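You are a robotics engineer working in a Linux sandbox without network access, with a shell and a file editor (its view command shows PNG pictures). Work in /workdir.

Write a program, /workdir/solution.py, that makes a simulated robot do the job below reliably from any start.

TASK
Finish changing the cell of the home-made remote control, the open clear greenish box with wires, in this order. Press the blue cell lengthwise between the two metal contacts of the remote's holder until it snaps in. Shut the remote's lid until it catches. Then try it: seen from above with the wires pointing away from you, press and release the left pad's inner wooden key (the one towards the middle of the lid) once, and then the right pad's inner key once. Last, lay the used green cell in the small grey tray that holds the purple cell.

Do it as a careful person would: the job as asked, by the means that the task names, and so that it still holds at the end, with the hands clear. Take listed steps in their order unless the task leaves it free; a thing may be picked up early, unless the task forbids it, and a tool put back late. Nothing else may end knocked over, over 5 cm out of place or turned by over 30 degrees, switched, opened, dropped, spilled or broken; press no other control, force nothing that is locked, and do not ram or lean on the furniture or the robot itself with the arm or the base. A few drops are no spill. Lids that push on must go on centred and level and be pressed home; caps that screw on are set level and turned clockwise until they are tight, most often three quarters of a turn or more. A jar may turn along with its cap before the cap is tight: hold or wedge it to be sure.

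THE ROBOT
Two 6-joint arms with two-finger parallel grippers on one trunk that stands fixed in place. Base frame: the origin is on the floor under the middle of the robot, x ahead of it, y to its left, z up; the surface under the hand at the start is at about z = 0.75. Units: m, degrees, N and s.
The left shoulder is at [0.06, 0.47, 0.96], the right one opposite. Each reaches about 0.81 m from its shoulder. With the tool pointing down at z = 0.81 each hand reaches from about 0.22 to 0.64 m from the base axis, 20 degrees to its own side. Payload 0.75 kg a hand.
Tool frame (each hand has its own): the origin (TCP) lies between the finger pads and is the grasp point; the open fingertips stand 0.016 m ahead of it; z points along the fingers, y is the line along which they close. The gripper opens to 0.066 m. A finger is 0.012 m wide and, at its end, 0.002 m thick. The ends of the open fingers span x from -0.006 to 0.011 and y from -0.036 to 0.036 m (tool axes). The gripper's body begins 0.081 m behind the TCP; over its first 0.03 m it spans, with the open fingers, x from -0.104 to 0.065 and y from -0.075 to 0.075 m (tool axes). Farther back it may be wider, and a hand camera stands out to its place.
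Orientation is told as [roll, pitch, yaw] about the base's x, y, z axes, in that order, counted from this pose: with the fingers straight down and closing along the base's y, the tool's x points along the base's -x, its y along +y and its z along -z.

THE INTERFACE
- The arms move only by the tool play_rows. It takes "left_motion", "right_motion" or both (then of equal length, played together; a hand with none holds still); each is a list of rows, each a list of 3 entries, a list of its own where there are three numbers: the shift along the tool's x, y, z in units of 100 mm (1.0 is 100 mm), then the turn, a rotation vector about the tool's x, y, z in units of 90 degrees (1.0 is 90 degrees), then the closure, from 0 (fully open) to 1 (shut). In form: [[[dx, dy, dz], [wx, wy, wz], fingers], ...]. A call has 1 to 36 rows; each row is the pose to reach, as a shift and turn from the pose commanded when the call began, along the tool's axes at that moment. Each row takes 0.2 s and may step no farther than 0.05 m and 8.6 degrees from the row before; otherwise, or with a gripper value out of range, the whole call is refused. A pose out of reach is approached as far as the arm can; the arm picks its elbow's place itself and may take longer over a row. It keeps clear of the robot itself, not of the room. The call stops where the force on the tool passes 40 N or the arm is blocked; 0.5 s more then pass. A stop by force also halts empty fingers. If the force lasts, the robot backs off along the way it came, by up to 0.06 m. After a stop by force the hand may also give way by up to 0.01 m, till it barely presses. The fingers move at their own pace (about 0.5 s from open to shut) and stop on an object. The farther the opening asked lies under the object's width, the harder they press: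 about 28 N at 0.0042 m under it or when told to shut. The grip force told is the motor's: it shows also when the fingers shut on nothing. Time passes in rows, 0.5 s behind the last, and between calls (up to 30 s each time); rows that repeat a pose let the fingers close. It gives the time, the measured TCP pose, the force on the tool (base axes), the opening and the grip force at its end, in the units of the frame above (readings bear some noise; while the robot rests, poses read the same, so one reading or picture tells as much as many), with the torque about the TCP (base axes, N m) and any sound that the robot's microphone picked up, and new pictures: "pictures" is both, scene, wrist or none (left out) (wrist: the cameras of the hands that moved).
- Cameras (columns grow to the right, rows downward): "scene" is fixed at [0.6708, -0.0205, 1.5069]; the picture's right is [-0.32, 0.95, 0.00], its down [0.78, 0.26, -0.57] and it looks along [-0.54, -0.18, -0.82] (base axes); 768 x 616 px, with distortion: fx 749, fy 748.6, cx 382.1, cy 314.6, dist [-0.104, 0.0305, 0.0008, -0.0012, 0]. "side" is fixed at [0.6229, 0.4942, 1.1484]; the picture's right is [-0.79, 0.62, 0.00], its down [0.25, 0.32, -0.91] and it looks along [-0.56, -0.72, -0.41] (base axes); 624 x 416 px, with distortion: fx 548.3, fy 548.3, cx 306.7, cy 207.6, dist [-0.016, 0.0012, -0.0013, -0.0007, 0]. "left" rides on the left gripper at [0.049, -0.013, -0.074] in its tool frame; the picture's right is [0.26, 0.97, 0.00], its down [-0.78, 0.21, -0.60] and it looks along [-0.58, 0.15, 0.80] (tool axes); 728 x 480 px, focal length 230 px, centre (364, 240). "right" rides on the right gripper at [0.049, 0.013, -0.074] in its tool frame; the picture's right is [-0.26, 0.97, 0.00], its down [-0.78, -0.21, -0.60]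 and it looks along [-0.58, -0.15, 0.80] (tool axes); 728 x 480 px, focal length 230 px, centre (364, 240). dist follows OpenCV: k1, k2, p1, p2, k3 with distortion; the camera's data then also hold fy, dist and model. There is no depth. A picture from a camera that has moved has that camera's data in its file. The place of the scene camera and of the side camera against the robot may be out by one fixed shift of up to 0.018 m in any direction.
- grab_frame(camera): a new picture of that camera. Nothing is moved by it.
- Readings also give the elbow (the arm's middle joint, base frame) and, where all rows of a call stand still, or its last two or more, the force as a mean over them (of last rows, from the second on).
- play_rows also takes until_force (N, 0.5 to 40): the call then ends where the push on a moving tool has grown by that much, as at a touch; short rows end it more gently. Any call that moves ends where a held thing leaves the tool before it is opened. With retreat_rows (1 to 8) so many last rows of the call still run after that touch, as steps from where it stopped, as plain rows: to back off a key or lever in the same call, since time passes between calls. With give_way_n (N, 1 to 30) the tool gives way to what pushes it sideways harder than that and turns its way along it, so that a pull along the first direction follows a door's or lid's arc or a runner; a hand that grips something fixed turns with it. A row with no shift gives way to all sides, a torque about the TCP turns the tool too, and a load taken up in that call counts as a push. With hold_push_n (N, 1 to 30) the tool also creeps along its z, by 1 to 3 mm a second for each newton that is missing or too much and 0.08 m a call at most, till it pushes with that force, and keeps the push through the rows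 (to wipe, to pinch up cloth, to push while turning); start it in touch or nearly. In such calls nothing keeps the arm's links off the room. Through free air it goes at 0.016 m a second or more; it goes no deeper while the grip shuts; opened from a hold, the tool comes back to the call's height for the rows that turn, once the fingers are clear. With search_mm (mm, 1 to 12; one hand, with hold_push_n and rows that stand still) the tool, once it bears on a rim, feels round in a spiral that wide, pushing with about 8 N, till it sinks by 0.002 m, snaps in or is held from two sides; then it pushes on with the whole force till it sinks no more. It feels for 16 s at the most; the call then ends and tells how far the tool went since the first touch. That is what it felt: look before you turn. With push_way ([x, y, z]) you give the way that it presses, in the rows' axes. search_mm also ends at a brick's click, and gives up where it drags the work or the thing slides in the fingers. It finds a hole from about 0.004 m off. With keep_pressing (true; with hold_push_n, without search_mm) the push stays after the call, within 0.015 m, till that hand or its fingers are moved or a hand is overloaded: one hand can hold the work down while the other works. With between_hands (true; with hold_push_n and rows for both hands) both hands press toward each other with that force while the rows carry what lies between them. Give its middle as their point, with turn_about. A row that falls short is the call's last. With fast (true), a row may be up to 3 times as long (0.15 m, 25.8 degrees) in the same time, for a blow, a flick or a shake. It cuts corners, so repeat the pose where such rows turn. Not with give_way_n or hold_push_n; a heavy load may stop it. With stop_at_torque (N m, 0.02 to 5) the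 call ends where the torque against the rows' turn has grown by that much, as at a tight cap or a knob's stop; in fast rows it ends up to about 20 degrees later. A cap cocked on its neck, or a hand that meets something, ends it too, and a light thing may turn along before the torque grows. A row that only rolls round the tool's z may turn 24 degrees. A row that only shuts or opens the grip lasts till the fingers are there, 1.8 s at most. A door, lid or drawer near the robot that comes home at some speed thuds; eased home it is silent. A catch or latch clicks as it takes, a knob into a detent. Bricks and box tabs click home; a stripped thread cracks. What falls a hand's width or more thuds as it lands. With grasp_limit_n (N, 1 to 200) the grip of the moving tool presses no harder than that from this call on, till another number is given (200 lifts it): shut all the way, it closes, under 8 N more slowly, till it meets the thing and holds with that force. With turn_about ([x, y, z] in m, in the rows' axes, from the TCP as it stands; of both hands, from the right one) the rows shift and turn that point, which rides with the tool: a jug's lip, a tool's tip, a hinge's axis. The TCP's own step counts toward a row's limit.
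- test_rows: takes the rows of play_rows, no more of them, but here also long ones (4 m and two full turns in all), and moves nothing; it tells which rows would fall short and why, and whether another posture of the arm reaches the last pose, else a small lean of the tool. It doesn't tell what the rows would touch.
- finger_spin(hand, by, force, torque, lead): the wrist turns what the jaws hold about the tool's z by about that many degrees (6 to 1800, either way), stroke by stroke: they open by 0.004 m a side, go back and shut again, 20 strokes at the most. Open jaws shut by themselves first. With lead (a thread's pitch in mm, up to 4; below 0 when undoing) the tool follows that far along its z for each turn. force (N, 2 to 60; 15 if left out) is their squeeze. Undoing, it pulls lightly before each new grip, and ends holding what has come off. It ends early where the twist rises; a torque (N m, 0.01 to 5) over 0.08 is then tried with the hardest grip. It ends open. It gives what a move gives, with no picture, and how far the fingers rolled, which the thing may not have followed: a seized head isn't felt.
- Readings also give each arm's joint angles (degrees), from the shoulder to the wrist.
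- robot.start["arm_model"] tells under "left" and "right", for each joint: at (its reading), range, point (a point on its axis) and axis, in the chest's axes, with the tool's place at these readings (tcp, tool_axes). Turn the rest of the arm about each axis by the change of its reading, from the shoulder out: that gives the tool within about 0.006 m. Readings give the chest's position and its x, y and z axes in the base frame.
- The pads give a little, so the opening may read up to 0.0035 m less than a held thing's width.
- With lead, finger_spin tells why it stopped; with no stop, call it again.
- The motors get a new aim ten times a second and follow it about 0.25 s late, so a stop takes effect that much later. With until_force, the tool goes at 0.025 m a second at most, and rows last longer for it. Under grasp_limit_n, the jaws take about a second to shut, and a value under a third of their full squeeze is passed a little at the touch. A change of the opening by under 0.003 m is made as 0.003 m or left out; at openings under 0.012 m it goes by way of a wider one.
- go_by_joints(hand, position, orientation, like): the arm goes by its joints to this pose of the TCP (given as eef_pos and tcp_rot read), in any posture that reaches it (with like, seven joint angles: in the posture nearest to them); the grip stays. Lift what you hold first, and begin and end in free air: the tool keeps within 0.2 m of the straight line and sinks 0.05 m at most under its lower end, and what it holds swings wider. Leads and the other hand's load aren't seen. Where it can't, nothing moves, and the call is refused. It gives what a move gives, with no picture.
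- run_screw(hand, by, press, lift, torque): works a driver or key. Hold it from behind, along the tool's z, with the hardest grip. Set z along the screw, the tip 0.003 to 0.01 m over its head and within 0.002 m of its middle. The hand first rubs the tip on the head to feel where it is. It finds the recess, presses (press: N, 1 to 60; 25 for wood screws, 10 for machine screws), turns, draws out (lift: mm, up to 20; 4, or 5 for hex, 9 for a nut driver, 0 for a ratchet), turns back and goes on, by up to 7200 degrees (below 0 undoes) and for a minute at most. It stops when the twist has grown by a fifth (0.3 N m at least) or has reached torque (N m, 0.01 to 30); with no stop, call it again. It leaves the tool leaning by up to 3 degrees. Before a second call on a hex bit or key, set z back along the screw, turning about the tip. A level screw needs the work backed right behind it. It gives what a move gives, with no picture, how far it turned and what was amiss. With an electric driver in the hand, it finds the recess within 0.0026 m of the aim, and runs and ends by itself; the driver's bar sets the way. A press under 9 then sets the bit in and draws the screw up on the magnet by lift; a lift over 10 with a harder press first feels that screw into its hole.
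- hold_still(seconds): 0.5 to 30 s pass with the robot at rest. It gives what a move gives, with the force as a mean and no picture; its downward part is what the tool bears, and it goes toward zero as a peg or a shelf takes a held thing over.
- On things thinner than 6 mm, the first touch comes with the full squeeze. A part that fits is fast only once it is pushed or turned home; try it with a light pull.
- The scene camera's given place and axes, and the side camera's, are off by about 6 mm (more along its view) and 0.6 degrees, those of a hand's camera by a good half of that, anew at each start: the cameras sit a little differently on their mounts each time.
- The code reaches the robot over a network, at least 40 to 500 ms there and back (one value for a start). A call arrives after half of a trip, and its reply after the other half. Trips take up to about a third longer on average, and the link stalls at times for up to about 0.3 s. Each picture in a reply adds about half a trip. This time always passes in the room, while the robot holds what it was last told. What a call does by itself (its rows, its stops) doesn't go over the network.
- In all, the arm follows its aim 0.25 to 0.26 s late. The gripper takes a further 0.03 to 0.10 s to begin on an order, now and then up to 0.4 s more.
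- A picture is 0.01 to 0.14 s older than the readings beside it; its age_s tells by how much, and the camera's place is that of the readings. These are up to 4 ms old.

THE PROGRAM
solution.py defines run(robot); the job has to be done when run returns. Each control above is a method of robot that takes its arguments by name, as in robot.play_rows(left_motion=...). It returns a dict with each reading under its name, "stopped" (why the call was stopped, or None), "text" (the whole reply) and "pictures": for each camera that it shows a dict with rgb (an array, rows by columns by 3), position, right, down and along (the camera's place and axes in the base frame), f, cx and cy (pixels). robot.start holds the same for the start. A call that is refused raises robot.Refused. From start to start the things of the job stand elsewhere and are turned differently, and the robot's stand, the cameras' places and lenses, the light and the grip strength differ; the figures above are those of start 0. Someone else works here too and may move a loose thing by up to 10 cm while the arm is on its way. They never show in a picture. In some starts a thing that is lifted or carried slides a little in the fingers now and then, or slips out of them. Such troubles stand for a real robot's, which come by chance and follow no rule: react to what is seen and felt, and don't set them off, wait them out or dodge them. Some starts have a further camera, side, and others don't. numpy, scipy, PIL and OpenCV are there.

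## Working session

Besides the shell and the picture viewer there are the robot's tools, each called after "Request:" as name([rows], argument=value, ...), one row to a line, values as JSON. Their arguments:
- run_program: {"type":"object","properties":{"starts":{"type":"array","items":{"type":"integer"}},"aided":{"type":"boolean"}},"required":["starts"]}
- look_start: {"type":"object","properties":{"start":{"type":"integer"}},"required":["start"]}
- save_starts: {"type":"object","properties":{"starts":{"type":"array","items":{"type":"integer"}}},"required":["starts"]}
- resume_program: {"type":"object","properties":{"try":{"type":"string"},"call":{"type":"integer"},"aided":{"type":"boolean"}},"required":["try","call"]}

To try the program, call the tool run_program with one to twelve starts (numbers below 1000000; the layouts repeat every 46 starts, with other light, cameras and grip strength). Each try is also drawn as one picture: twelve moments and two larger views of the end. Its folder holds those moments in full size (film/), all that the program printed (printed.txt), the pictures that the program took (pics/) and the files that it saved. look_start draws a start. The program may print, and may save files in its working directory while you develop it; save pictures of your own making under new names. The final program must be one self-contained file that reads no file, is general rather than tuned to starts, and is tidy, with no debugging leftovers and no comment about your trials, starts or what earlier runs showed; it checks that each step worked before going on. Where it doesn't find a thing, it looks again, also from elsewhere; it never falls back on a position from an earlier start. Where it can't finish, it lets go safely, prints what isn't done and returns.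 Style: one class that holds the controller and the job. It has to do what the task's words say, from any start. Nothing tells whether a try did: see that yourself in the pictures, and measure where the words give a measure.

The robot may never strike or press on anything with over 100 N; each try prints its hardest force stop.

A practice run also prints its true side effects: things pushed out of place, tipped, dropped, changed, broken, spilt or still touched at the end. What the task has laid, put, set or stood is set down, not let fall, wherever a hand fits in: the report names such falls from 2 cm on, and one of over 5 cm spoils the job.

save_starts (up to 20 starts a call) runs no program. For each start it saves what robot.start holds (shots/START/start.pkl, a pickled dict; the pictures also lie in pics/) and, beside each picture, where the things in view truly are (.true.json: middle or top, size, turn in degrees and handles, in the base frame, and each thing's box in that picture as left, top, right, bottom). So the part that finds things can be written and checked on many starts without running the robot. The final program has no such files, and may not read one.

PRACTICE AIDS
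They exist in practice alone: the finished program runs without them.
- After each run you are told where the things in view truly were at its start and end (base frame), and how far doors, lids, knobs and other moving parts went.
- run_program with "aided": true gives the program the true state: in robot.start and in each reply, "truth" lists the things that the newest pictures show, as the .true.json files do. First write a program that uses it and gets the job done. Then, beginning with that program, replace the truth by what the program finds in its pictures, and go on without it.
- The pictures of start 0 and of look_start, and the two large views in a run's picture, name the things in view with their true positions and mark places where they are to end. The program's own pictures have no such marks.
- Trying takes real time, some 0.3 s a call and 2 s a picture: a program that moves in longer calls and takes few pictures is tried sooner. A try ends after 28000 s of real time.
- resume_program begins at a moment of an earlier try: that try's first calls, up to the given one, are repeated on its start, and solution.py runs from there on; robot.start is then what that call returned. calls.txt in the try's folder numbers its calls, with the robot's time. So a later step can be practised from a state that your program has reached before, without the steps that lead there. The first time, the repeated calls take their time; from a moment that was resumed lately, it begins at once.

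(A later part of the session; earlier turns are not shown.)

Request:
run_program(starts=[62,66,67,69,70,71,72,73,74,75], aided=true)

```text
start 62: the program ran to its end; ended at 278 s after 193 calls; force stops 0; side effects: none; picture: runs/058_start62/film.png
truly, at the start (base frame, m): remote control middle [0.555, 0.03, 0.76], turned -169.0 degrees; remote control lid middle [0.544, 0.09, 0.792], turned to 120.2 degrees (shut 0.0, open 125.0); left pad inner key middle [0.559, 0.101, 0.795], slid to -0.0 (shut 0.0, open 0.002); right pad inner key middle [0.519, 0.094, 0.797], slid to -0.0 (shut 0.0, open 0.002); lithium cell middle [0.314, -0.003, 0.757], turned -3.0 degrees; cell tray top [0.39, 0.1, 0.753], turned -90.0 degrees; cell tray middle [0.39, 0.1, 0.757], turned -90.0 degrees; lithium cell middle [0.414, 0.1, 0.761], turned -89.0 degrees; right pad forward key middle [0.506, 0.098, 0.809], slid to -0.0 (shut 0.0, open 0.002); lithium cell middle [0.35, -0.17, 0.757], turned -90.0 degrees; right pad outer key middle [0.495, 0.089, 0.796], slid to -0.0 (shut 0.0, open 0.002); right pad reverse key middle [0.509, 0.085, 0.785], slid to -0.0 (shut 0.0, open 0.002); near gear motor flag middle [0.463, -0.014, 0.755], turned to 0.0 degrees (shut 0.0, open 360.0); near gear motor middle [0.475, -0.033, 0.755], turned 32.0 degrees; craft stick middle [0.49, 0.185, 0.751], turned -87.0 degrees; near small motor middle [0.493, -0.025, 0.758], turned 14.0 degrees
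truly, at the end (base frame, m): remote control middle [0.552, 0.027, 0.76], turned -169.0 degrees; remote control lid middle [0.552, 0.029, 0.77], turned to -0.0 degrees (shut 0.0, open 125.0); left pad inner key middle [0.571, 0.026, 0.775], slid to -0.0 (shut 0.0, open 0.002); right pad inner key middle [0.531, 0.016, 0.775], slid to -0.0 (shut 0.0, open 0.002); lithium cell middle [0.39, 0.098, 0.761], turned 90.0 degrees; cell tray top [0.39, 0.1, 0.753], turned -90.0 degrees; spare motor middle [0.435, -0.41, 0.758], turned -30.0 degrees; craft stick offcut middle [0.425, 0.5, 0.751], turned -18.0 degrees; spare motor middle [0.44, -0.51, 0.758], turned -110.0 degrees; craft stick offcut middle [0.425, 0.302, 0.751], turned 10.0 degrees; solder coil middle [0.49, -0.44, 0.754], turned -90.0 degrees; cardboard plate middle [0.5, 0.39, 0.751], turned -86.0 degrees; craft stick middle [0.49, 0.266, 0.751], turned -82.0 degrees; cardboard plate middle [0.5, 0.57, 0.751], turned -97.0 degrees; brass tip cleaner middle [0.575, -0.415, 0.761], turned -90.0 degrees; craft stick middle [0.504, 0.239, 0.751], turned -87.0 degrees
truly, parts that move: remote control lid turns from 0 (shut) to 125 (open) degrees: 120.2 at the start, -0 to 122.5 on the way, -0 at the end; left pad inner key slides from 0 (shut) to 2 (open) mm: -0 at the start, -0 to 1.5 on the way, -0 at the end; right pad inner key slides from 0 (shut) to 2 (open) mm: -0 at the start, -0 to 1.5 on the way, -0 at the end; right pad forward key slides from 0 (shut) to 2 (open) mm: -0 at the start, -0 to -0 on the way, -0 at the end; right pad outer key slides from 0 (shut) to 2 (open) mm: -0 at the start, -0 to -0 on the way, -0 at the end; right pad reverse key slides from 0 (shut) to 2 (open) mm: -0 at the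 start, -0 to -0 on the way, -0 at the end; near gear motor flag turns from 0 (shut) to 360 (open) degrees: 0 at the start, 0 to 0 on the way, 0 at the end; near small motor flag turns from 0 (shut) to 360 (open) degrees: -0 at the start, -0 to 45466.6 on the way, 45466.6 at the end
The job is done.

start 66: the program ran to its end; ended at 309 s after 196 calls; force stops 0; side effects: none; picture: runs/058_start66/film.png
truly, at the start (base frame, m): remote control middle [0.496, 0.079, 0.76], turned 180.0 degrees; remote control lid middle [0.497, 0.14, 0.792], turned to 120.2 degrees (shut 0.0, open 125.0); left pad inner key middle [0.515, 0.148, 0.795], slid to -0.0 (shut 0.0, open 0.002); right pad inner key middle [0.474, 0.149, 0.797], slid to -0.0 (shut 0.0, open 0.002); lithium cell middle [0.248, 0.058, 0.757], turned 127.0 degrees; cell tray top [0.34, 0.15, 0.753], turned -90.0 degrees; lithium cell middle [0.3, -0.12, 0.757], turned -90.0 degrees; right pad forward key middle [0.462, 0.156, 0.809], slid to -0.0 (shut 0.0, open 0.002); craft stick middle [0.44, 0.316, 0.751], turned -82.0 degrees; craft stick middle [0.454, 0.289, 0.751], turned -87.0 degrees; craft stick middle [0.447, 0.262, 0.751], turned -80.0 degrees; right pad outer key middle [0.449, 0.149, 0.796], slid to -0.0 (shut 0.0, open 0.002); left pad forward key middle [0.528, 0.155, 0.808], slid to -0.0 (shut 0.0, open 0.002); blue and red wire middle [0.444, -0.064, 0.753]; green and black wire middle [0.445, -0.065, 0.753]; craft stick middle [0.44, 0.235, 0.751], turned -87.0 degrees
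truly, at the end (base frame, m): remote control middle [0.48, 0.073, 0.76], turned -177.0 degrees; remote control lid middle [0.481, 0.075, 0.77], turned to -0.0 degrees (shut 0.0, open 125.0); left pad inner key middle [0.499, 0.069, 0.775], slid to -0.0 (shut 0.0, open 0.002); right pad inner key middle [0.458, 0.065, 0.775], slid to -0.0 (shut 0.0, open 0.002); lithium cell middle [0.338, 0.15, 0.761], turned 90.0 degrees; cell tray top [0.34, 0.15, 0.753], turned -90.0 degrees; spare motor middle [0.39, -0.46, 0.758], turned -110.0 degrees; spare motor middle [0.385, -0.36, 0.758], turned -30.0 degrees; craft stick offcut middle [0.375, 0.352, 0.751], turned 10.0 degrees; spare motor shaft middle [0.394, -0.344, 0.758], turned to -0.0 degrees (shut 0.0, open 360.0); solder coil middle [0.44, -0.39, 0.754], turned -90.0 degrees; craft stick offcut middle [0.375, 0.55, 0.751], turned -18.0 degrees; cardboard plate middle [0.45, 0.44, 0.751], turned -86.0 degrees; wire snippet middle [0.41, -0.329, 0.751], turned -70.0 degrees; craft stick middle [0.44, 0.316, 0.751], turned -82.0 degrees; craft stick middle [0.454, 0.289, 0.751], turned -87.0 degrees
truly, parts that move: remote control lid turns from 0 (shut) to 125 (open) degrees: 120.2 at the start, -0 to 123.4 on the way, -0 at the end; left pad inner key slides from 0 (shut) to 2 (open) mm: -0 at the start, -0 to 1.5 on the way, -0 at the end; right pad inner key slides from 0 (shut) to 2 (open) mm: -0 at the start, -0 to 1.5 on the way, -0 at the end; right pad forward key slides from 0 (shut) to 2 (open) mm: -0 at the start, -0 to -0 on the way, -0 at the end; right pad outer key slides from 0 (shut) to 2 (open) mm: -0 at the start, -0 to -0 on the way, -0 at the end; left pad forward key slides from 0 (shut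) to 2 (open) mm: -0 at the start, -0 to -0 on the way, -0 at the end; far gear motor flag turns from 0 (shut) to 360 (open) degrees: -0 at the start, -0 to -0 on the way, -0 at the end; spare motor shaft turns from 0 (shut) to 360 (open) degrees: -0 at the start, -0 to -0 on the way, -0 at the end
The job is done.

start 67: the program ran to its end; ended at 304 s after 216 calls; force stops 0; side effects: none; picture: runs/058_start67/film.png
truly, at the start (base frame, m): remote control middle [0.509, 0.022, 0.76], turned 173.0 degrees; remote control lid middle [0.517, 0.083, 0.792], turned to 120.2 degrees (shut 0.0, open 125.0); left pad inner key middle [0.536, 0.088, 0.795], slid to -0.0 (shut 0.0, open 0.002); right pad inner key middle [0.496, 0.094, 0.797], slid to -0.0 (shut 0.0, open 0.002); lithium cell middle [0.334, 0.005, 0.757], turned 83.0 degrees; cell tray top [0.39, 0.1, 0.753], turned -90.0 degrees; right pad forward key middle [0.484, 0.102, 0.809], slid to -0.0 (shut 0.0, open 0.002); right pad outer key middle [0.471, 0.097, 0.796], slid to -0.0 (shut 0.0, open 0.002); lithium cell middle [0.35, -0.17, 0.757], turned -90.0 degrees; lithium cell middle [0.414, 0.1, 0.761], turned -89.0 degrees; right pad reverse key middle [0.483, 0.088, 0.785], slid to -0.0 (shut 0.0, open 0.002); cell tray middle [0.39, 0.1, 0.757], turned -90.0 degrees; blue and red wire middle [0.44, -0.113, 0.753]; green and black wire middle [0.441, -0.114, 0.753]; craft stick offcut middle [0.425, 0.302, 0.751], turned 10.0 degrees; near gear motor middle [0.413, -0.013, 0.755], turned 13.0 degrees
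truly, at the end (base frame, m): remote control middle [0.501, 0.02, 0.76], turned 173.0 degrees; remote control lid middle [0.502, 0.022, 0.77], turned to -0.0 degrees (shut 0.0, open 125.0); left pad inner key middle [0.518, 0.013, 0.775], slid to -0.0 (shut 0.0, open 0.002); right pad inner key middle [0.478, 0.016, 0.775], slid to -0.0 (shut 0.0, open 0.002); lithium cell middle [0.389, 0.099, 0.761], turned -90.0 degrees; cell tray top [0.39, 0.1, 0.753], turned -90.0 degrees; spare motor middle [0.435, -0.41, 0.758], turned -30.0 degrees; craft stick offcut middle [0.425, 0.5, 0.751], turned -18.0 degrees; spare motor middle [0.44, -0.51, 0.758], turned -110.0 degrees; craft stick offcut middle [0.425, 0.302, 0.751], turned 10.0 degrees; solder coil middle [0.49, -0.44, 0.754], turned -90.0 degrees; cardboard plate middle [0.5, 0.39, 0.751], turned -86.0 degrees; craft stick middle [0.49, 0.266, 0.751], turned -82.0 degrees; cardboard plate middle [0.5, 0.57, 0.751], turned -97.0 degrees; craft stick middle [0.504, 0.239, 0.751], turned -87.0 degrees; brass tip cleaner middle [0.575, -0.415, 0.761], turned -90.0 degrees
truly, parts that move: remote control lid turns from 0 (shut) to 125 (open) degrees: 120.2 at the start, -0 to 121.9 on the way, -0 at the end; left pad inner key slides from 0 (shut) to 2 (open) mm: -0 at the start, -0 to 1.5 on the way, -0 at the end; right pad inner key slides from 0 (shut) to 2 (open) mm: -0 at the start, -0 to 1.5 on the way, -0 at the end; right pad forward key slides from 0 (shut) to 2 (open) mm: -0 at the start, -0 to -0 on the way, -0 at the end; right pad outer key slides from 0 (shut) to 2 (open) mm: -0 at the start, -0 to -0 on the way, -0 at the end; right pad reverse key slides from 0 (shut) to 2 (open) mm: -0 at the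 start, -0 to -0 on the way, -0 at the end; near small motor flag turns from 0 (shut) to 360 (open) degrees: -0 at the start, -0 to 48974.4 on the way, 48974.4 at the end; near gear motor flag turns from 0 (shut) to 360 (open) degrees: 0 at the start, 0 to 0 on the way, 0 at the end
Setback: the green cell is not where it was.
The job is done.

start 69: the program ran to its end; ended at 255 s after 196 calls; force stops 0; side effects: none; picture: runs/058_start69/film.png
truly, at the start (base frame, m): remote control middle [0.521, 0.067, 0.76], turned -168.0 degrees; remote control lid middle [0.509, 0.127, 0.792], turned to 120.2 degrees (shut 0.0, open 125.0); left pad inner key middle [0.525, 0.138, 0.795], slid to -0.0 (shut 0.0, open 0.002); right pad inner key middle [0.485, 0.131, 0.797], slid to -0.0 (shut 0.0, open 0.002); lithium cell middle [0.256, 0.063, 0.757], turned 0.0 degrees; cell tray top [0.34, 0.1, 0.753], turned -90.0 degrees; craft stick offcut middle [0.375, 0.302, 0.751], turned 10.0 degrees; craft stick middle [0.44, 0.266, 0.751], turned -82.0 degrees; craft stick middle [0.454, 0.239, 0.751], turned -87.0 degrees; right pad forward key middle [0.471, 0.135, 0.809], slid to -0.0 (shut 0.0, open 0.002); craft stick middle [0.447, 0.212, 0.751], turned -80.0 degrees; craft stick middle [0.44, 0.185, 0.751], turned -87.0 degrees; right pad outer key middle [0.461, 0.125, 0.796], slid to -0.0 (shut 0.0, open 0.002); cardboard plate middle [0.45, 0.39, 0.751], turned -86.0 degrees; craft stick offcut middle [0.515, 0.295, 0.751], turned -50.0 degrees; left pad forward key middle [0.536, 0.148, 0.808], slid to -0.0 (shut 0.0, open 0.002)
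truly, at the end (base frame, m): remote control middle [0.512, 0.067, 0.76], turned -167.0 degrees; remote control lid middle [0.512, 0.068, 0.77], turned to -0.0 degrees (shut 0.0, open 125.0); left pad inner key middle [0.531, 0.066, 0.775], slid to -0.0 (shut 0.0, open 0.002); right pad inner key middle [0.492, 0.055, 0.775], slid to -0.0 (shut 0.0, open 0.002); lithium cell middle [0.339, 0.101, 0.761], turned 90.0 degrees; cell tray top [0.341, 0.1, 0.753], turned -90.0 degrees; spare motor middle [0.385, -0.41, 0.758], turned -30.0 degrees; spare motor shaft middle [0.394, -0.394, 0.758], turned to -0.0 degrees (shut 0.0, open 360.0); craft stick offcut middle [0.375, 0.5, 0.751], turned -18.0 degrees; spare motor middle [0.39, -0.51, 0.758], turned -110.0 degrees; wire snippet middle [0.41, -0.38, 0.751], turned -70.0 degrees; craft stick offcut middle [0.375, 0.302, 0.751], turned 10.0 degrees; solder coil middle [0.44, -0.44, 0.754], turned -90.0 degrees; cardboard plate middle [0.45, 0.39, 0.751], turned -86.0 degrees; cardboard plate middle [0.45, 0.57, 0.751], turned -97.0 degrees; craft stick middle [0.44, 0.266, 0.751], turned -82.0 degrees
truly, parts that move: remote control lid turns from 0 (shut) to 125 (open) degrees: 120.2 at the start, -0 to 121.9 on the way, -0 at the end; left pad inner key slides from 0 (shut) to 2 (open) mm: -0 at the start, -0 to 1.5 on the way, -0 at the end; right pad inner key slides from 0 (shut) to 2 (open) mm: -0 at the start, -0 to 1.5 on the way, -0 at the end; right pad forward key slides from 0 (shut) to 2 (open) mm: -0 at the start, -0 to -0 on the way, -0 at the end; right pad outer key slides from 0 (shut) to 2 (open) mm: -0 at the start, -0 to -0 on the way, -0 at the end; left pad forward key slides from 0 (shut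) to 2 (open) mm: -0 at the start, -0 to -0 on the way, -0 at the end; near gear motor flag turns from 0 (shut) to 360 (open) degrees: 0 at the start, 0 to 0 on the way, 0 at the end; near small motor flag turns from 0 (shut) to 360 (open) degrees: -0 at the start, -0 to 46505.9 on the way, 46505.9 at the end
The job is done.

start 70: the program ran to its end; ended at 216 s after 165 calls; force stops 0; side effects: none; picture: runs/058_start70/film.png
truly, at the start (base frame, m): remote control middle [0.404, -0.068, 0.76], turned -155.0 degrees; remote control lid middle [0.379, -0.012, 0.792], turned to 120.2 degrees (shut 0.0, open 125.0); left pad inner key middle [0.391, 0.002, 0.795], slid to -0.0 (shut 0.0, open 0.002); right pad inner key middle [0.354, -0.015, 0.797], slid to -0.0 (shut 0.0, open 0.002); lithium cell middle [0.293, 0.006, 0.757], turned 28.0 degrees; cell tray top [0.39, 0.1, 0.753], turned -90.0 degrees; left pad forward key middle [0.401, 0.014, 0.808], slid to -0.0 (shut 0.0, open 0.002); left pad outer key middle [0.416, 0.015, 0.797], slid to -0.0 (shut 0.0, open 0.002); lithium cell middle [0.414, 0.1, 0.761], turned -89.0 degrees; cell tray middle [0.39, 0.1, 0.757], turned -90.0 degrees; right pad forward key middle [0.34, -0.014, 0.809], slid to -0.0 (shut 0.0, open 0.002); left pad reverse key middle [0.407, 0.002, 0.785], slid to -0.0 (shut 0.0, open 0.002); green and black wire middle [0.42, -0.22, 0.753]; blue and red wire middle [0.418, -0.219, 0.753]; spare motor middle [0.435, -0.41, 0.758], turned -30.0 degrees; craft stick middle [0.49, 0.185, 0.751], turned -87.0 degrees
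truly, at the end (base frame, m): remote control middle [0.4, -0.073, 0.76], turned -153.0 degrees; remote control lid middle [0.4, -0.072, 0.77], turned to -0.0 degrees (shut 0.0, open 125.0); left pad inner key middle [0.419, -0.07, 0.775], slid to -0.0 (shut 0.0, open 0.002); right pad inner key middle [0.384, -0.089, 0.775], slid to -0.0 (shut 0.0, open 0.002); lithium cell middle [0.389, 0.098, 0.761], turned 91.0 degrees; cell tray top [0.39, 0.1, 0.753], turned -90.0 degrees; spare motor middle [0.435, -0.41, 0.758], turned -30.0 degrees; craft stick offcut middle [0.425, 0.5, 0.751], turned -18.0 degrees; spare motor middle [0.44, -0.51, 0.758], turned -110.0 degrees; craft stick offcut middle [0.425, 0.302, 0.751], turned 10.0 degrees; solder coil middle [0.49, -0.44, 0.754], turned -90.0 degrees; cardboard plate middle [0.5, 0.39, 0.751], turned -86.0 degrees; blue and red wire middle [0.418, -0.223, 0.753]; green and black wire middle [0.42, -0.223, 0.753]; craft stick middle [0.49, 0.266, 0.751], turned -82.0 degrees; cardboard plate middle [0.5, 0.57, 0.751], turned -97.0 degrees
truly, parts that move: remote control lid turns from 0 (shut) to 125 (open) degrees: 120.2 at the start, -0 to 122.2 on the way, -0 at the end; left pad inner key slides from 0 (shut) to 2 (open) mm: -0 at the start, -0 to 1.5 on the way, -0 at the end; right pad inner key slides from 0 (shut) to 2 (open) mm: -0 at the start, -0 to 1.5 on the way, -0 at the end; left pad forward key slides from 0 (shut) to 2 (open) mm: -0 at the start, -0 to -0 on the way, -0 at the end; left pad outer key slides from 0 (shut) to 2 (open) mm: -0 at the start, -0 to -0 on the way, -0 at the end; right pad forward key slides from 0 (shut) to 2 (open) mm: -0 at the start, -0 to -0 on the way, -0 at the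 end; left pad reverse key slides from 0 (shut) to 2 (open) mm: -0 at the start, -0 to -0 on the way, -0 at the end; far small motor flag turns from 0 (shut) to 360 (open) degrees: -0 at the start, -0 to 48584.2 on the way, 48584.2 at the end
The job is done.

start 71: the program ran to its end; ended at 740 s after 416 calls; force stops 0; side effects: none; picture: runs/058_start71/film.png
truly, at the start (base frame, m): remote control middle [0.565, 0.044, 0.76], turned -57.0 degrees; remote control lid middle [0.513, 0.012, 0.792], turned to 120.2 degrees (shut 0.0, open 125.0); left pad inner key middle [0.497, 0.022, 0.795], slid to -0.0 (shut 0.0, open 0.002); right pad inner key middle [0.519, -0.012, 0.797], slid to -0.0 (shut 0.0, open 0.002); lithium cell middle [0.296, 0.055, 0.757], turned 142.0 degrees; cell tray top [0.39, 0.1, 0.753], turned -90.0 degrees; lithium cell middle [0.35, -0.17, 0.757], turned -90.0 degrees; right pad forward key middle [0.52, -0.027, 0.809], slid to -0.0 (shut 0.0, open 0.002); craft stick offcut middle [0.425, 0.302, 0.751], turned 10.0 degrees; left pad forward key middle [0.484, 0.03, 0.808], slid to -0.0 (shut 0.0, open 0.002); craft stick middle [0.49, 0.266, 0.751], turned -82.0 degrees; craft stick middle [0.497, 0.212, 0.751], turned -80.0 degrees; craft stick middle [0.504, 0.239, 0.751], turned -87.0 degrees; craft stick middle [0.49, 0.185, 0.751], turned -87.0 degrees; right pad outer key middle [0.532, -0.033, 0.796], slid to -0.0 (shut 0.0, open 0.002); left pad outer key middle [0.482, 0.045, 0.797], slid to -0.0 (shut 0.0, open 0.002)
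truly, at the end (base frame, m): remote control middle [0.609, 0.02, 0.761], turned -71.0 degrees; remote control lid middle [0.547, 0.0, 0.789], turned to 125.0 degrees (shut 0.0, open 125.0); left pad inner key middle [0.534, 0.014, 0.791], slid to -0.0 (shut 0.0, open 0.002); right pad inner key middle [0.546, -0.024, 0.793], slid to -0.0 (shut 0.0, open 0.002); lithium cell middle [0.296, 0.055, 0.757], turned 142.0 degrees; cell tray top [0.39, 0.1, 0.753], turned -90.0 degrees; spare motor middle [0.435, -0.41, 0.758], turned -30.0 degrees; spare motor middle [0.44, -0.51, 0.758], turned -110.0 degrees; craft stick offcut middle [0.425, 0.5, 0.751], turned -18.0 degrees; craft stick offcut middle [0.425, 0.302, 0.751], turned 10.0 degrees; solder coil middle [0.49, -0.44, 0.754], turned -90.0 degrees; cardboard plate middle [0.5, 0.39, 0.751], turned -86.0 degrees; craft stick middle [0.49, 0.266, 0.751], turned -82.0 degrees; cardboard plate middle [0.5, 0.57, 0.751], turned -97.0 degrees; brass tip cleaner middle [0.575, -0.415, 0.761], turned -90.0 degrees; craft stick middle [0.504, 0.239, 0.751], turned -87.0 degrees
truly, parts that move: remote control lid turns from 0 (shut) to 125 (open) degrees: 120.2 at the start, 120.2 to 125 on the way, 125 at the end; left pad inner key slides from 0 (shut) to 2 (open) mm: -0 at the start, -0 to -0 on the way, -0 at the end; right pad inner key slides from 0 (shut) to 2 (open) mm: -0 at the start, -0 to -0 on the way, -0 at the end; right pad forward key slides from 0 (shut) to 2 (open) mm: -0 at the start, -0 to -0 on the way, -0 at the end; left pad forward key slides from 0 (shut) to 2 (open) mm: -0 at the start, -0 to -0 on the way, -0 at the end; right pad outer key slides from 0 (shut) to 2 (open) mm: -0 at the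 start, -0 to -0 on the way, -0 at the end; left pad outer key slides from 0 (shut) to 2 (open) mm: -0 at the start, -0 to -0 on the way, -0 at the end; right pad reverse key slides from 0 (shut) to 2 (open) mm: -0 at the start, -0 to -0 on the way, -0 at the end
Setback: the blue cell lies askew on the holder.
Setback: the blue cell has left the fingers.
Setback: the blue cell has left the fingers.
Setback: the blue cell has left the fingers.
Setback: the hand did not settle at the remote.
Setback: the blue cell has left the fingers.
Setback: the hand did not settle at the remote.
Setback: the hand did not settle at the remote.
Setback: the blue cell has left the fingers.
Not done: press the blue cell into the holder; shut the lid; press the left pad's inner key; press the right pad's inner key; lay the green cell in the tray.

start 72: the program ran to its end; ended at 260 s after 164 calls; force stops 0; side effects: none; picture: runs/058_start72/film.png
truly, at the start (base frame, m): remote control middle [0.43, -0.091, 0.76], turned -75.0 degrees; remote control lid middle [0.371, -0.106, 0.792], turned to 120.2 degrees (shut 0.0, open 125.0); left pad inner key middle [0.359, -0.091, 0.795], slid to -0.0 (shut 0.0, open 0.002); right pad inner key middle [0.368, -0.13, 0.797], slid to -0.0 (shut 0.0, open 0.002); lithium cell middle [0.303, 0.047, 0.757], turned 63.0 degrees; cell tray top [0.39, 0.1, 0.753], turned -90.0 degrees; spare motor middle [0.435, -0.41, 0.758], turned -30.0 degrees; left pad forward key middle [0.348, -0.08, 0.808], slid to -0.0 (shut 0.0, open 0.002); left pad outer key middle [0.351, -0.064, 0.797], slid to -0.0 (shut 0.0, open 0.002); solder coil middle [0.49, -0.44, 0.754], turned -90.0 degrees; brass tip cleaner middle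 [0.575, -0.415, 0.761], turned -90.0 degrees; left pad reverse key middle [0.361, -0.076, 0.785], slid to -0.0 (shut 0.0, open 0.002); lithium cell middle [0.414, 0.1, 0.761], turned -89.0 degrees; cell tray middle [0.39, 0.1, 0.757], turned -90.0 degrees; spare motor middle [0.44, -0.51, 0.758], turned -110.0 degrees; test button middle [0.631, -0.342, 0.765], slid to -0.0 (shut 0.0, open 0.002)
truly, at the end (base frame, m): remote control middle [0.435, -0.098, 0.76], turned -74.0 degrees; remote control lid middle [0.433, -0.097, 0.77], turned to -0.0 degrees (shut 0.0, open 125.0); left pad inner key middle [0.434, -0.078, 0.775], slid to -0.0 (shut 0.0, open 0.002); right pad inner key middle [0.447, -0.117, 0.775], slid to -0.0 (shut 0.0, open 0.002); lithium cell middle [0.39, 0.099, 0.761], turned -90.0 degrees; cell tray top [0.39, 0.1, 0.753], turned -90.0 degrees; spare motor middle [0.435, -0.41, 0.758], turned -30.0 degrees; craft stick offcut middle [0.425, 0.5, 0.751], turned -18.0 degrees; spare motor middle [0.44, -0.51, 0.758], turned -110.0 degrees; craft stick offcut middle [0.425, 0.302, 0.751], turned 10.0 degrees; solder coil middle [0.49, -0.44, 0.754], turned -90.0 degrees; cardboard plate middle [0.5, 0.39, 0.751], turned -86.0 degrees; craft stick middle [0.49, 0.266, 0.751], turned -82.0 degrees; cardboard plate middle [0.5, 0.57, 0.751], turned -97.0 degrees; craft stick middle [0.504, 0.239, 0.751], turned -87.0 degrees; brass tip cleaner middle [0.575, -0.415, 0.761], turned -90.0 degrees
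truly, parts that move: remote control lid turns from 0 (shut) to 125 (open) degrees: 120.2 at the start, -0 to 120.2 on the way, -0 at the end; left pad inner key slides from 0 (shut) to 2 (open) mm: -0 at the start, -0 to 1.5 on the way, -0 at the end; right pad inner key slides from 0 (shut) to 2 (open) mm: -0 at the start, -0 to 1.5 on the way, -0 at the end; left pad forward key slides from 0 (shut) to 2 (open) mm: -0 at the start, -0 to -0 on the way, -0 at the end; left pad outer key slides from 0 (shut) to 2 (open) mm: -0 at the start, -0 to -0 on the way, -0 at the end; left pad reverse key slides from 0 (shut) to 2 (open) mm: -0 at the start, -0 to -0 on the way, -0 at the end; test button slides from 0 (shut) to 2 (open) mm: -0 at the start, -0 to -0 on the way, -0 at the end; near gear motor flag turns from 0 (shut) to 360 (open) degrees: 0 at the start, 0 to 0 on the way, 0 at the end
The job is done.

start 73: the program ran to its end; ended at 335 s after 202 calls; force stops 0; side effects: none; picture: runs/058_start73/film.png
truly, at the start (base frame, m): remote control middle [0.519, 0.062, 0.76], turned -80.0 degrees; remote control lid middle [0.459, 0.052, 0.792], turned to 120.2 degrees (shut 0.0, open 125.0); left pad inner key middle [0.448, 0.068, 0.795], slid to -0.0 (shut 0.0, open 0.002); right pad inner key middle [0.454, 0.028, 0.797], slid to -0.0 (shut 0.0, open 0.002); lithium cell middle [0.304, 0.046, 0.757], turned 173.0 degrees; cell tray top [0.39, 0.1, 0.753], turned -90.0 degrees; lithium cell middle [0.35, -0.17, 0.757], turned -90.0 degrees; left pad forward key middle [0.439, 0.08, 0.808], slid to -0.0 (shut 0.0, open 0.002); left pad outer key middle [0.442, 0.096, 0.797], slid to -0.0 (shut 0.0, open 0.002); right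 pad forward key middle [0.45, 0.015, 0.809], slid to -0.0 (shut 0.0, open 0.002); craft stick offcut middle [0.425, 0.302, 0.751], turned 10.0 degrees; right pad outer key middle [0.459, 0.004, 0.796], slid to -0.0 (shut 0.0, open 0.002); craft stick middle [0.49, 0.266, 0.751], turned -82.0 degrees; left pad reverse key middle [0.452, 0.083, 0.785], slid to -0.0 (shut 0.0, open 0.002); craft stick middle [0.497, 0.212, 0.751], turned -80.0 degrees; craft stick middle [0.504, 0.239, 0.751], turned -87.0 degrees
truly, at the end (base frame, m): remote control middle [0.526, 0.068, 0.76], turned -80.0 degrees; remote control lid middle [0.524, 0.069, 0.77], turned to -0.0 degrees (shut 0.0, open 125.0); left pad inner key middle [0.528, 0.087, 0.775], slid to -0.0 (shut 0.0, open 0.002); right pad inner key middle [0.536, 0.048, 0.775], slid to -0.0 (shut 0.0, open 0.002); lithium cell middle [0.391, 0.098, 0.761], turned 90.0 degrees; cell tray top [0.39, 0.1, 0.753], turned -90.0 degrees; spare motor middle [0.435, -0.41, 0.758], turned -30.0 degrees; craft stick offcut middle [0.425, 0.5, 0.751], turned -18.0 degrees; spare motor middle [0.44, -0.51, 0.758], turned -110.0 degrees; craft stick offcut middle [0.425, 0.302, 0.751], turned 10.0 degrees; wire snippet middle [0.46, -0.38, 0.751], turned -70.0 degrees; solder coil middle [0.49, -0.44, 0.754], turned -90.0 degrees; cardboard plate middle [0.5, 0.39, 0.751], turned -86.0 degrees; craft stick middle [0.49, 0.266, 0.751], turned -82.0 degrees; cardboard plate middle [0.5, 0.57, 0.751], turned -97.0 degrees; craft stick middle [0.504, 0.239, 0.751], turned -87.0 degrees
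truly, parts that move: remote control lid turns from 0 (shut) to 125 (open) degrees: 120.2 at the start, -0 to 122.2 on the way, -0 at the end; left pad inner key slides from 0 (shut) to 2 (open) mm: -0 at the start, -0 to 1.5 on the way, -0 at the end; right pad inner key slides from 0 (shut) to 2 (open) mm: -0 at the start, -0 to 1.5 on the way, -0 at the end; left pad forward key slides from 0 (shut) to 2 (open) mm: -0 at the start, -0 to -0 on the way, -0 at the end; left pad outer key slides from 0 (shut) to 2 (open) mm: -0 at the start, -0 to -0 on the way, -0 at the end; right pad forward key slides from 0 (shut) to 2 (open) mm: -0 at the start, -0 to -0 on the way, -0 at the end; right pad outer key slides from 0 (shut) to 2 (open) mm: -0 at the start, -0 to -0 on the way, -0 at the end; left pad reverse key slides from 0 (shut) to 2 (open) mm: -0 at the start, -0 to -0 on the way, -0 at the end
The job is done.

start 74: the program ran to its end; ended at 298 s after 193 calls; force stops 0; side effects: none; picture: runs/058_start74/film.png
truly, at the start (base frame, m): remote control middle [0.599, 0.108, 0.76], turned -125.0 degrees; remote control lid middle [0.549, 0.144, 0.792], turned to 120.2 degrees (shut 0.0, open 125.0); left pad inner key middle [0.553, 0.163, 0.795], slid to -0.0 (shut 0.0, open 0.002); right pad inner key middle [0.529, 0.13, 0.797], slid to -0.0 (shut 0.0, open 0.002); lithium cell middle [0.343, 0.08, 0.757], turned -51.0 degrees; cell tray top [0.44, 0.15, 0.753], turned -90.0 degrees; lithium cell middle [0.4, -0.12, 0.757], turned -90.0 degrees; craft stick offcut middle [0.475, 0.352, 0.751], turned 10.0 degrees; left pad forward key middle [0.555, 0.178, 0.808], slid to -0.0 (shut 0.0, open 0.002); craft stick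 middle [0.54, 0.316, 0.751], turned -82.0 degrees; left pad outer key middle [0.568, 0.186, 0.797], slid to -0.0 (shut 0.0, open 0.002); craft stick middle [0.554, 0.289, 0.751], turned -87.0 degrees; craft stick middle [0.547, 0.262, 0.751], turned -80.0 degrees; craft stick middle [0.54, 0.235, 0.751], turned -87.0 degrees; right pad forward key middle [0.516, 0.123, 0.809], slid to -0.0 (shut 0.0, open 0.002); left pad reverse key middle [0.566, 0.17, 0.785], slid to -0.0 (shut 0.0, open 0.002)
truly, at the end (base frame, m): remote control middle [0.584, 0.101, 0.76], turned -121.0 degrees; remote control lid middle [0.583, 0.102, 0.77], turned to -0.0 degrees (shut 0.0, open 125.0); left pad inner key middle [0.598, 0.114, 0.775], slid to -0.0 (shut 0.0, open 0.002); right pad inner key middle [0.579, 0.078, 0.775], slid to -0.0 (shut 0.0, open 0.002); lithium cell middle [0.439, 0.149, 0.761], turned 89.0 degrees; cell tray top [0.44, 0.15, 0.753], turned -90.0 degrees; craft stick offcut middle [0.475, 0.352, 0.751], turned 10.0 degrees; spare motor middle [0.49, -0.46, 0.758], turned -110.0 degrees; spare motor middle [0.485, -0.36, 0.758], turned -30.0 degrees; craft stick offcut middle [0.475, 0.55, 0.751], turned -18.0 degrees; solder coil middle [0.54, -0.39, 0.754], turned -90.0 degrees; cardboard plate middle [0.55, 0.44, 0.751], turned -86.0 degrees; craft stick middle [0.54, 0.316, 0.751], turned -82.0 degrees; pliers middle [0.505, -0.632, 0.756], turned -78.0 degrees; craft stick middle [0.554, 0.289, 0.751], turned -87.0 degrees; craft stick middle [0.547, 0.262, 0.751], turned -80.0 degrees
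truly, parts that move: remote control lid turns from 0 (shut) to 125 (open) degrees: 120.2 at the start, -0 to 123.5 on the way, -0 at the end; left pad inner key slides from 0 (shut) to 2 (open) mm: -0 at the start, -0 to 1.5 on the way, -0 at the end; right pad inner key slides from 0 (shut) to 2 (open) mm: -0 at the start, -0 to 1.5 on the way, -0 at the end; left pad forward key slides from 0 (shut) to 2 (open) mm: -0 at the start, -0 to -0 on the way, -0 at the end; left pad outer key slides from 0 (shut) to 2 (open) mm: -0 at the start, -0 to -0 on the way, -0 at the end; right pad forward key slides from 0 (shut) to 2 (open) mm: -0 at the start, -0 to -0 on the way, -0 at the end; left pad reverse key slides from 0 (shut) to 2 (open) mm: -0 at the start, -0 to -0 on the way, -0 at the end; right pad outer key slides from 0 (shut) to 2 (open) mm: -0 at the start, -0 to -0 on the way, -0 at the end
The job is done.

start 75: the program ran to its end; ended at 356 s after 201 calls; force stops 0; side effects: none; picture: runs/058_start75/film.png
truly, at the start (base frame, m): remote control middle [0.57, 0.032, 0.76], turned -38.0 degrees; remote control lid middle [0.532, -0.016, 0.792], turned to 120.2 degrees (shut 0.0, open 125.0); left pad inner key middle [0.513, -0.011, 0.795], slid to -0.0 (shut 0.0, open 0.002); right pad inner key middle [0.545, -0.037, 0.797], slid to -0.0 (shut 0.0, open 0.002); lithium cell middle [0.303, 0.083, 0.757], turned 120.0 degrees; cell tray top [0.39, 0.1, 0.753], turned -90.0 degrees; lithium cell middle [0.35, -0.17, 0.757], turned -90.0 degrees; left pad forward key middle [0.498, -0.009, 0.808], slid to -0.0 (shut 0.0, open 0.002); right pad forward key middle [0.551, -0.05, 0.809], slid to -0.0 (shut 0.0,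 open 0.002); left pad outer key middle [0.491, 0.005, 0.797], slid to -0.0 (shut 0.0, open 0.002); right pad outer key middle [0.565, -0.052, 0.796], slid to -0.0 (shut 0.0, open 0.002); left pad reverse key middle [0.506, 0.002, 0.785], slid to -0.0 (shut 0.0, open 0.002); right pad reverse key middle [0.558, -0.038, 0.785], slid to -0.0 (shut 0.0, open 0.002); spare motor middle [0.435, -0.41, 0.758], turned -30.0 degrees; cell tray middle [0.39, 0.1, 0.757], turned -90.0 degrees; lithium cell middle [0.414, 0.1, 0.761], turned -89.0 degrees
truly, at the end (base frame, m): remote control middle [0.551, 0.061, 0.76], turned -43.0 degrees; remote control lid middle [0.549, 0.061, 0.77], turned to -0.0 degrees (shut 0.0, open 125.0); left pad inner key middle [0.541, 0.078, 0.775], slid to -0.0 (shut 0.0, open 0.002); right pad inner key middle [0.571, 0.051, 0.775], slid to -0.0 (shut 0.0, open 0.002); lithium cell middle [0.39, 0.099, 0.761], turned 89.0 degrees; cell tray top [0.39, 0.1, 0.753], turned -90.0 degrees; spare motor middle [0.435, -0.41, 0.758], turned -30.0 degrees; spare motor middle [0.44, -0.51, 0.758], turned -110.0 degrees; craft stick offcut middle [0.425, 0.302, 0.751], turned 10.0 degrees; solder coil middle [0.49, -0.44, 0.754], turned -90.0 degrees; cardboard plate middle [0.5, 0.39, 0.751], turned -86.0 degrees; craft stick middle [0.49, 0.266, 0.751], turned -82.0 degrees; brass tip cleaner middle [0.575, -0.415, 0.761], turned -90.0 degrees; craft stick middle [0.504, 0.239, 0.751], turned -87.0 degrees; craft stick middle [0.497, 0.212, 0.751], turned -80.0 degrees; pliers middle [0.454, -0.682, 0.756], turned -78.0 degrees
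truly, parts that move: remote control lid turns from 0 (shut) to 125 (open) degrees: 120.2 at the start, -0 to 125 on the way, -0 at the end; left pad inner key slides from 0 (shut) to 2 (open) mm: -0 at the start, -0 to 1.5 on the way, -0 at the end; right pad inner key slides from 0 (shut) to 2 (open) mm: -0 at the start, -0 to 1.5 on the way, -0 at the end; left pad forward key slides from 0 (shut) to 2 (open) mm: -0 at the start, -0 to -0 on the way, -0 at the end; right pad forward key slides from 0 (shut) to 2 (open) mm: -0 at the start, -0 to -0 on the way, -0 at the end; left pad outer key slides from 0 (shut) to 2 (open) mm: -0 at the start, -0 to -0 on the way, -0 at the end; right pad outer key slides from 0 (shut) to 2 (open) mm: -0 at the start, -0 to -0 on the way, -0 at the end; left pad reverse key slides from 0 (shut) to 2 (open) mm: -0 at the start, -0 to -0 on the way, -0 at the end
The job is done.
```

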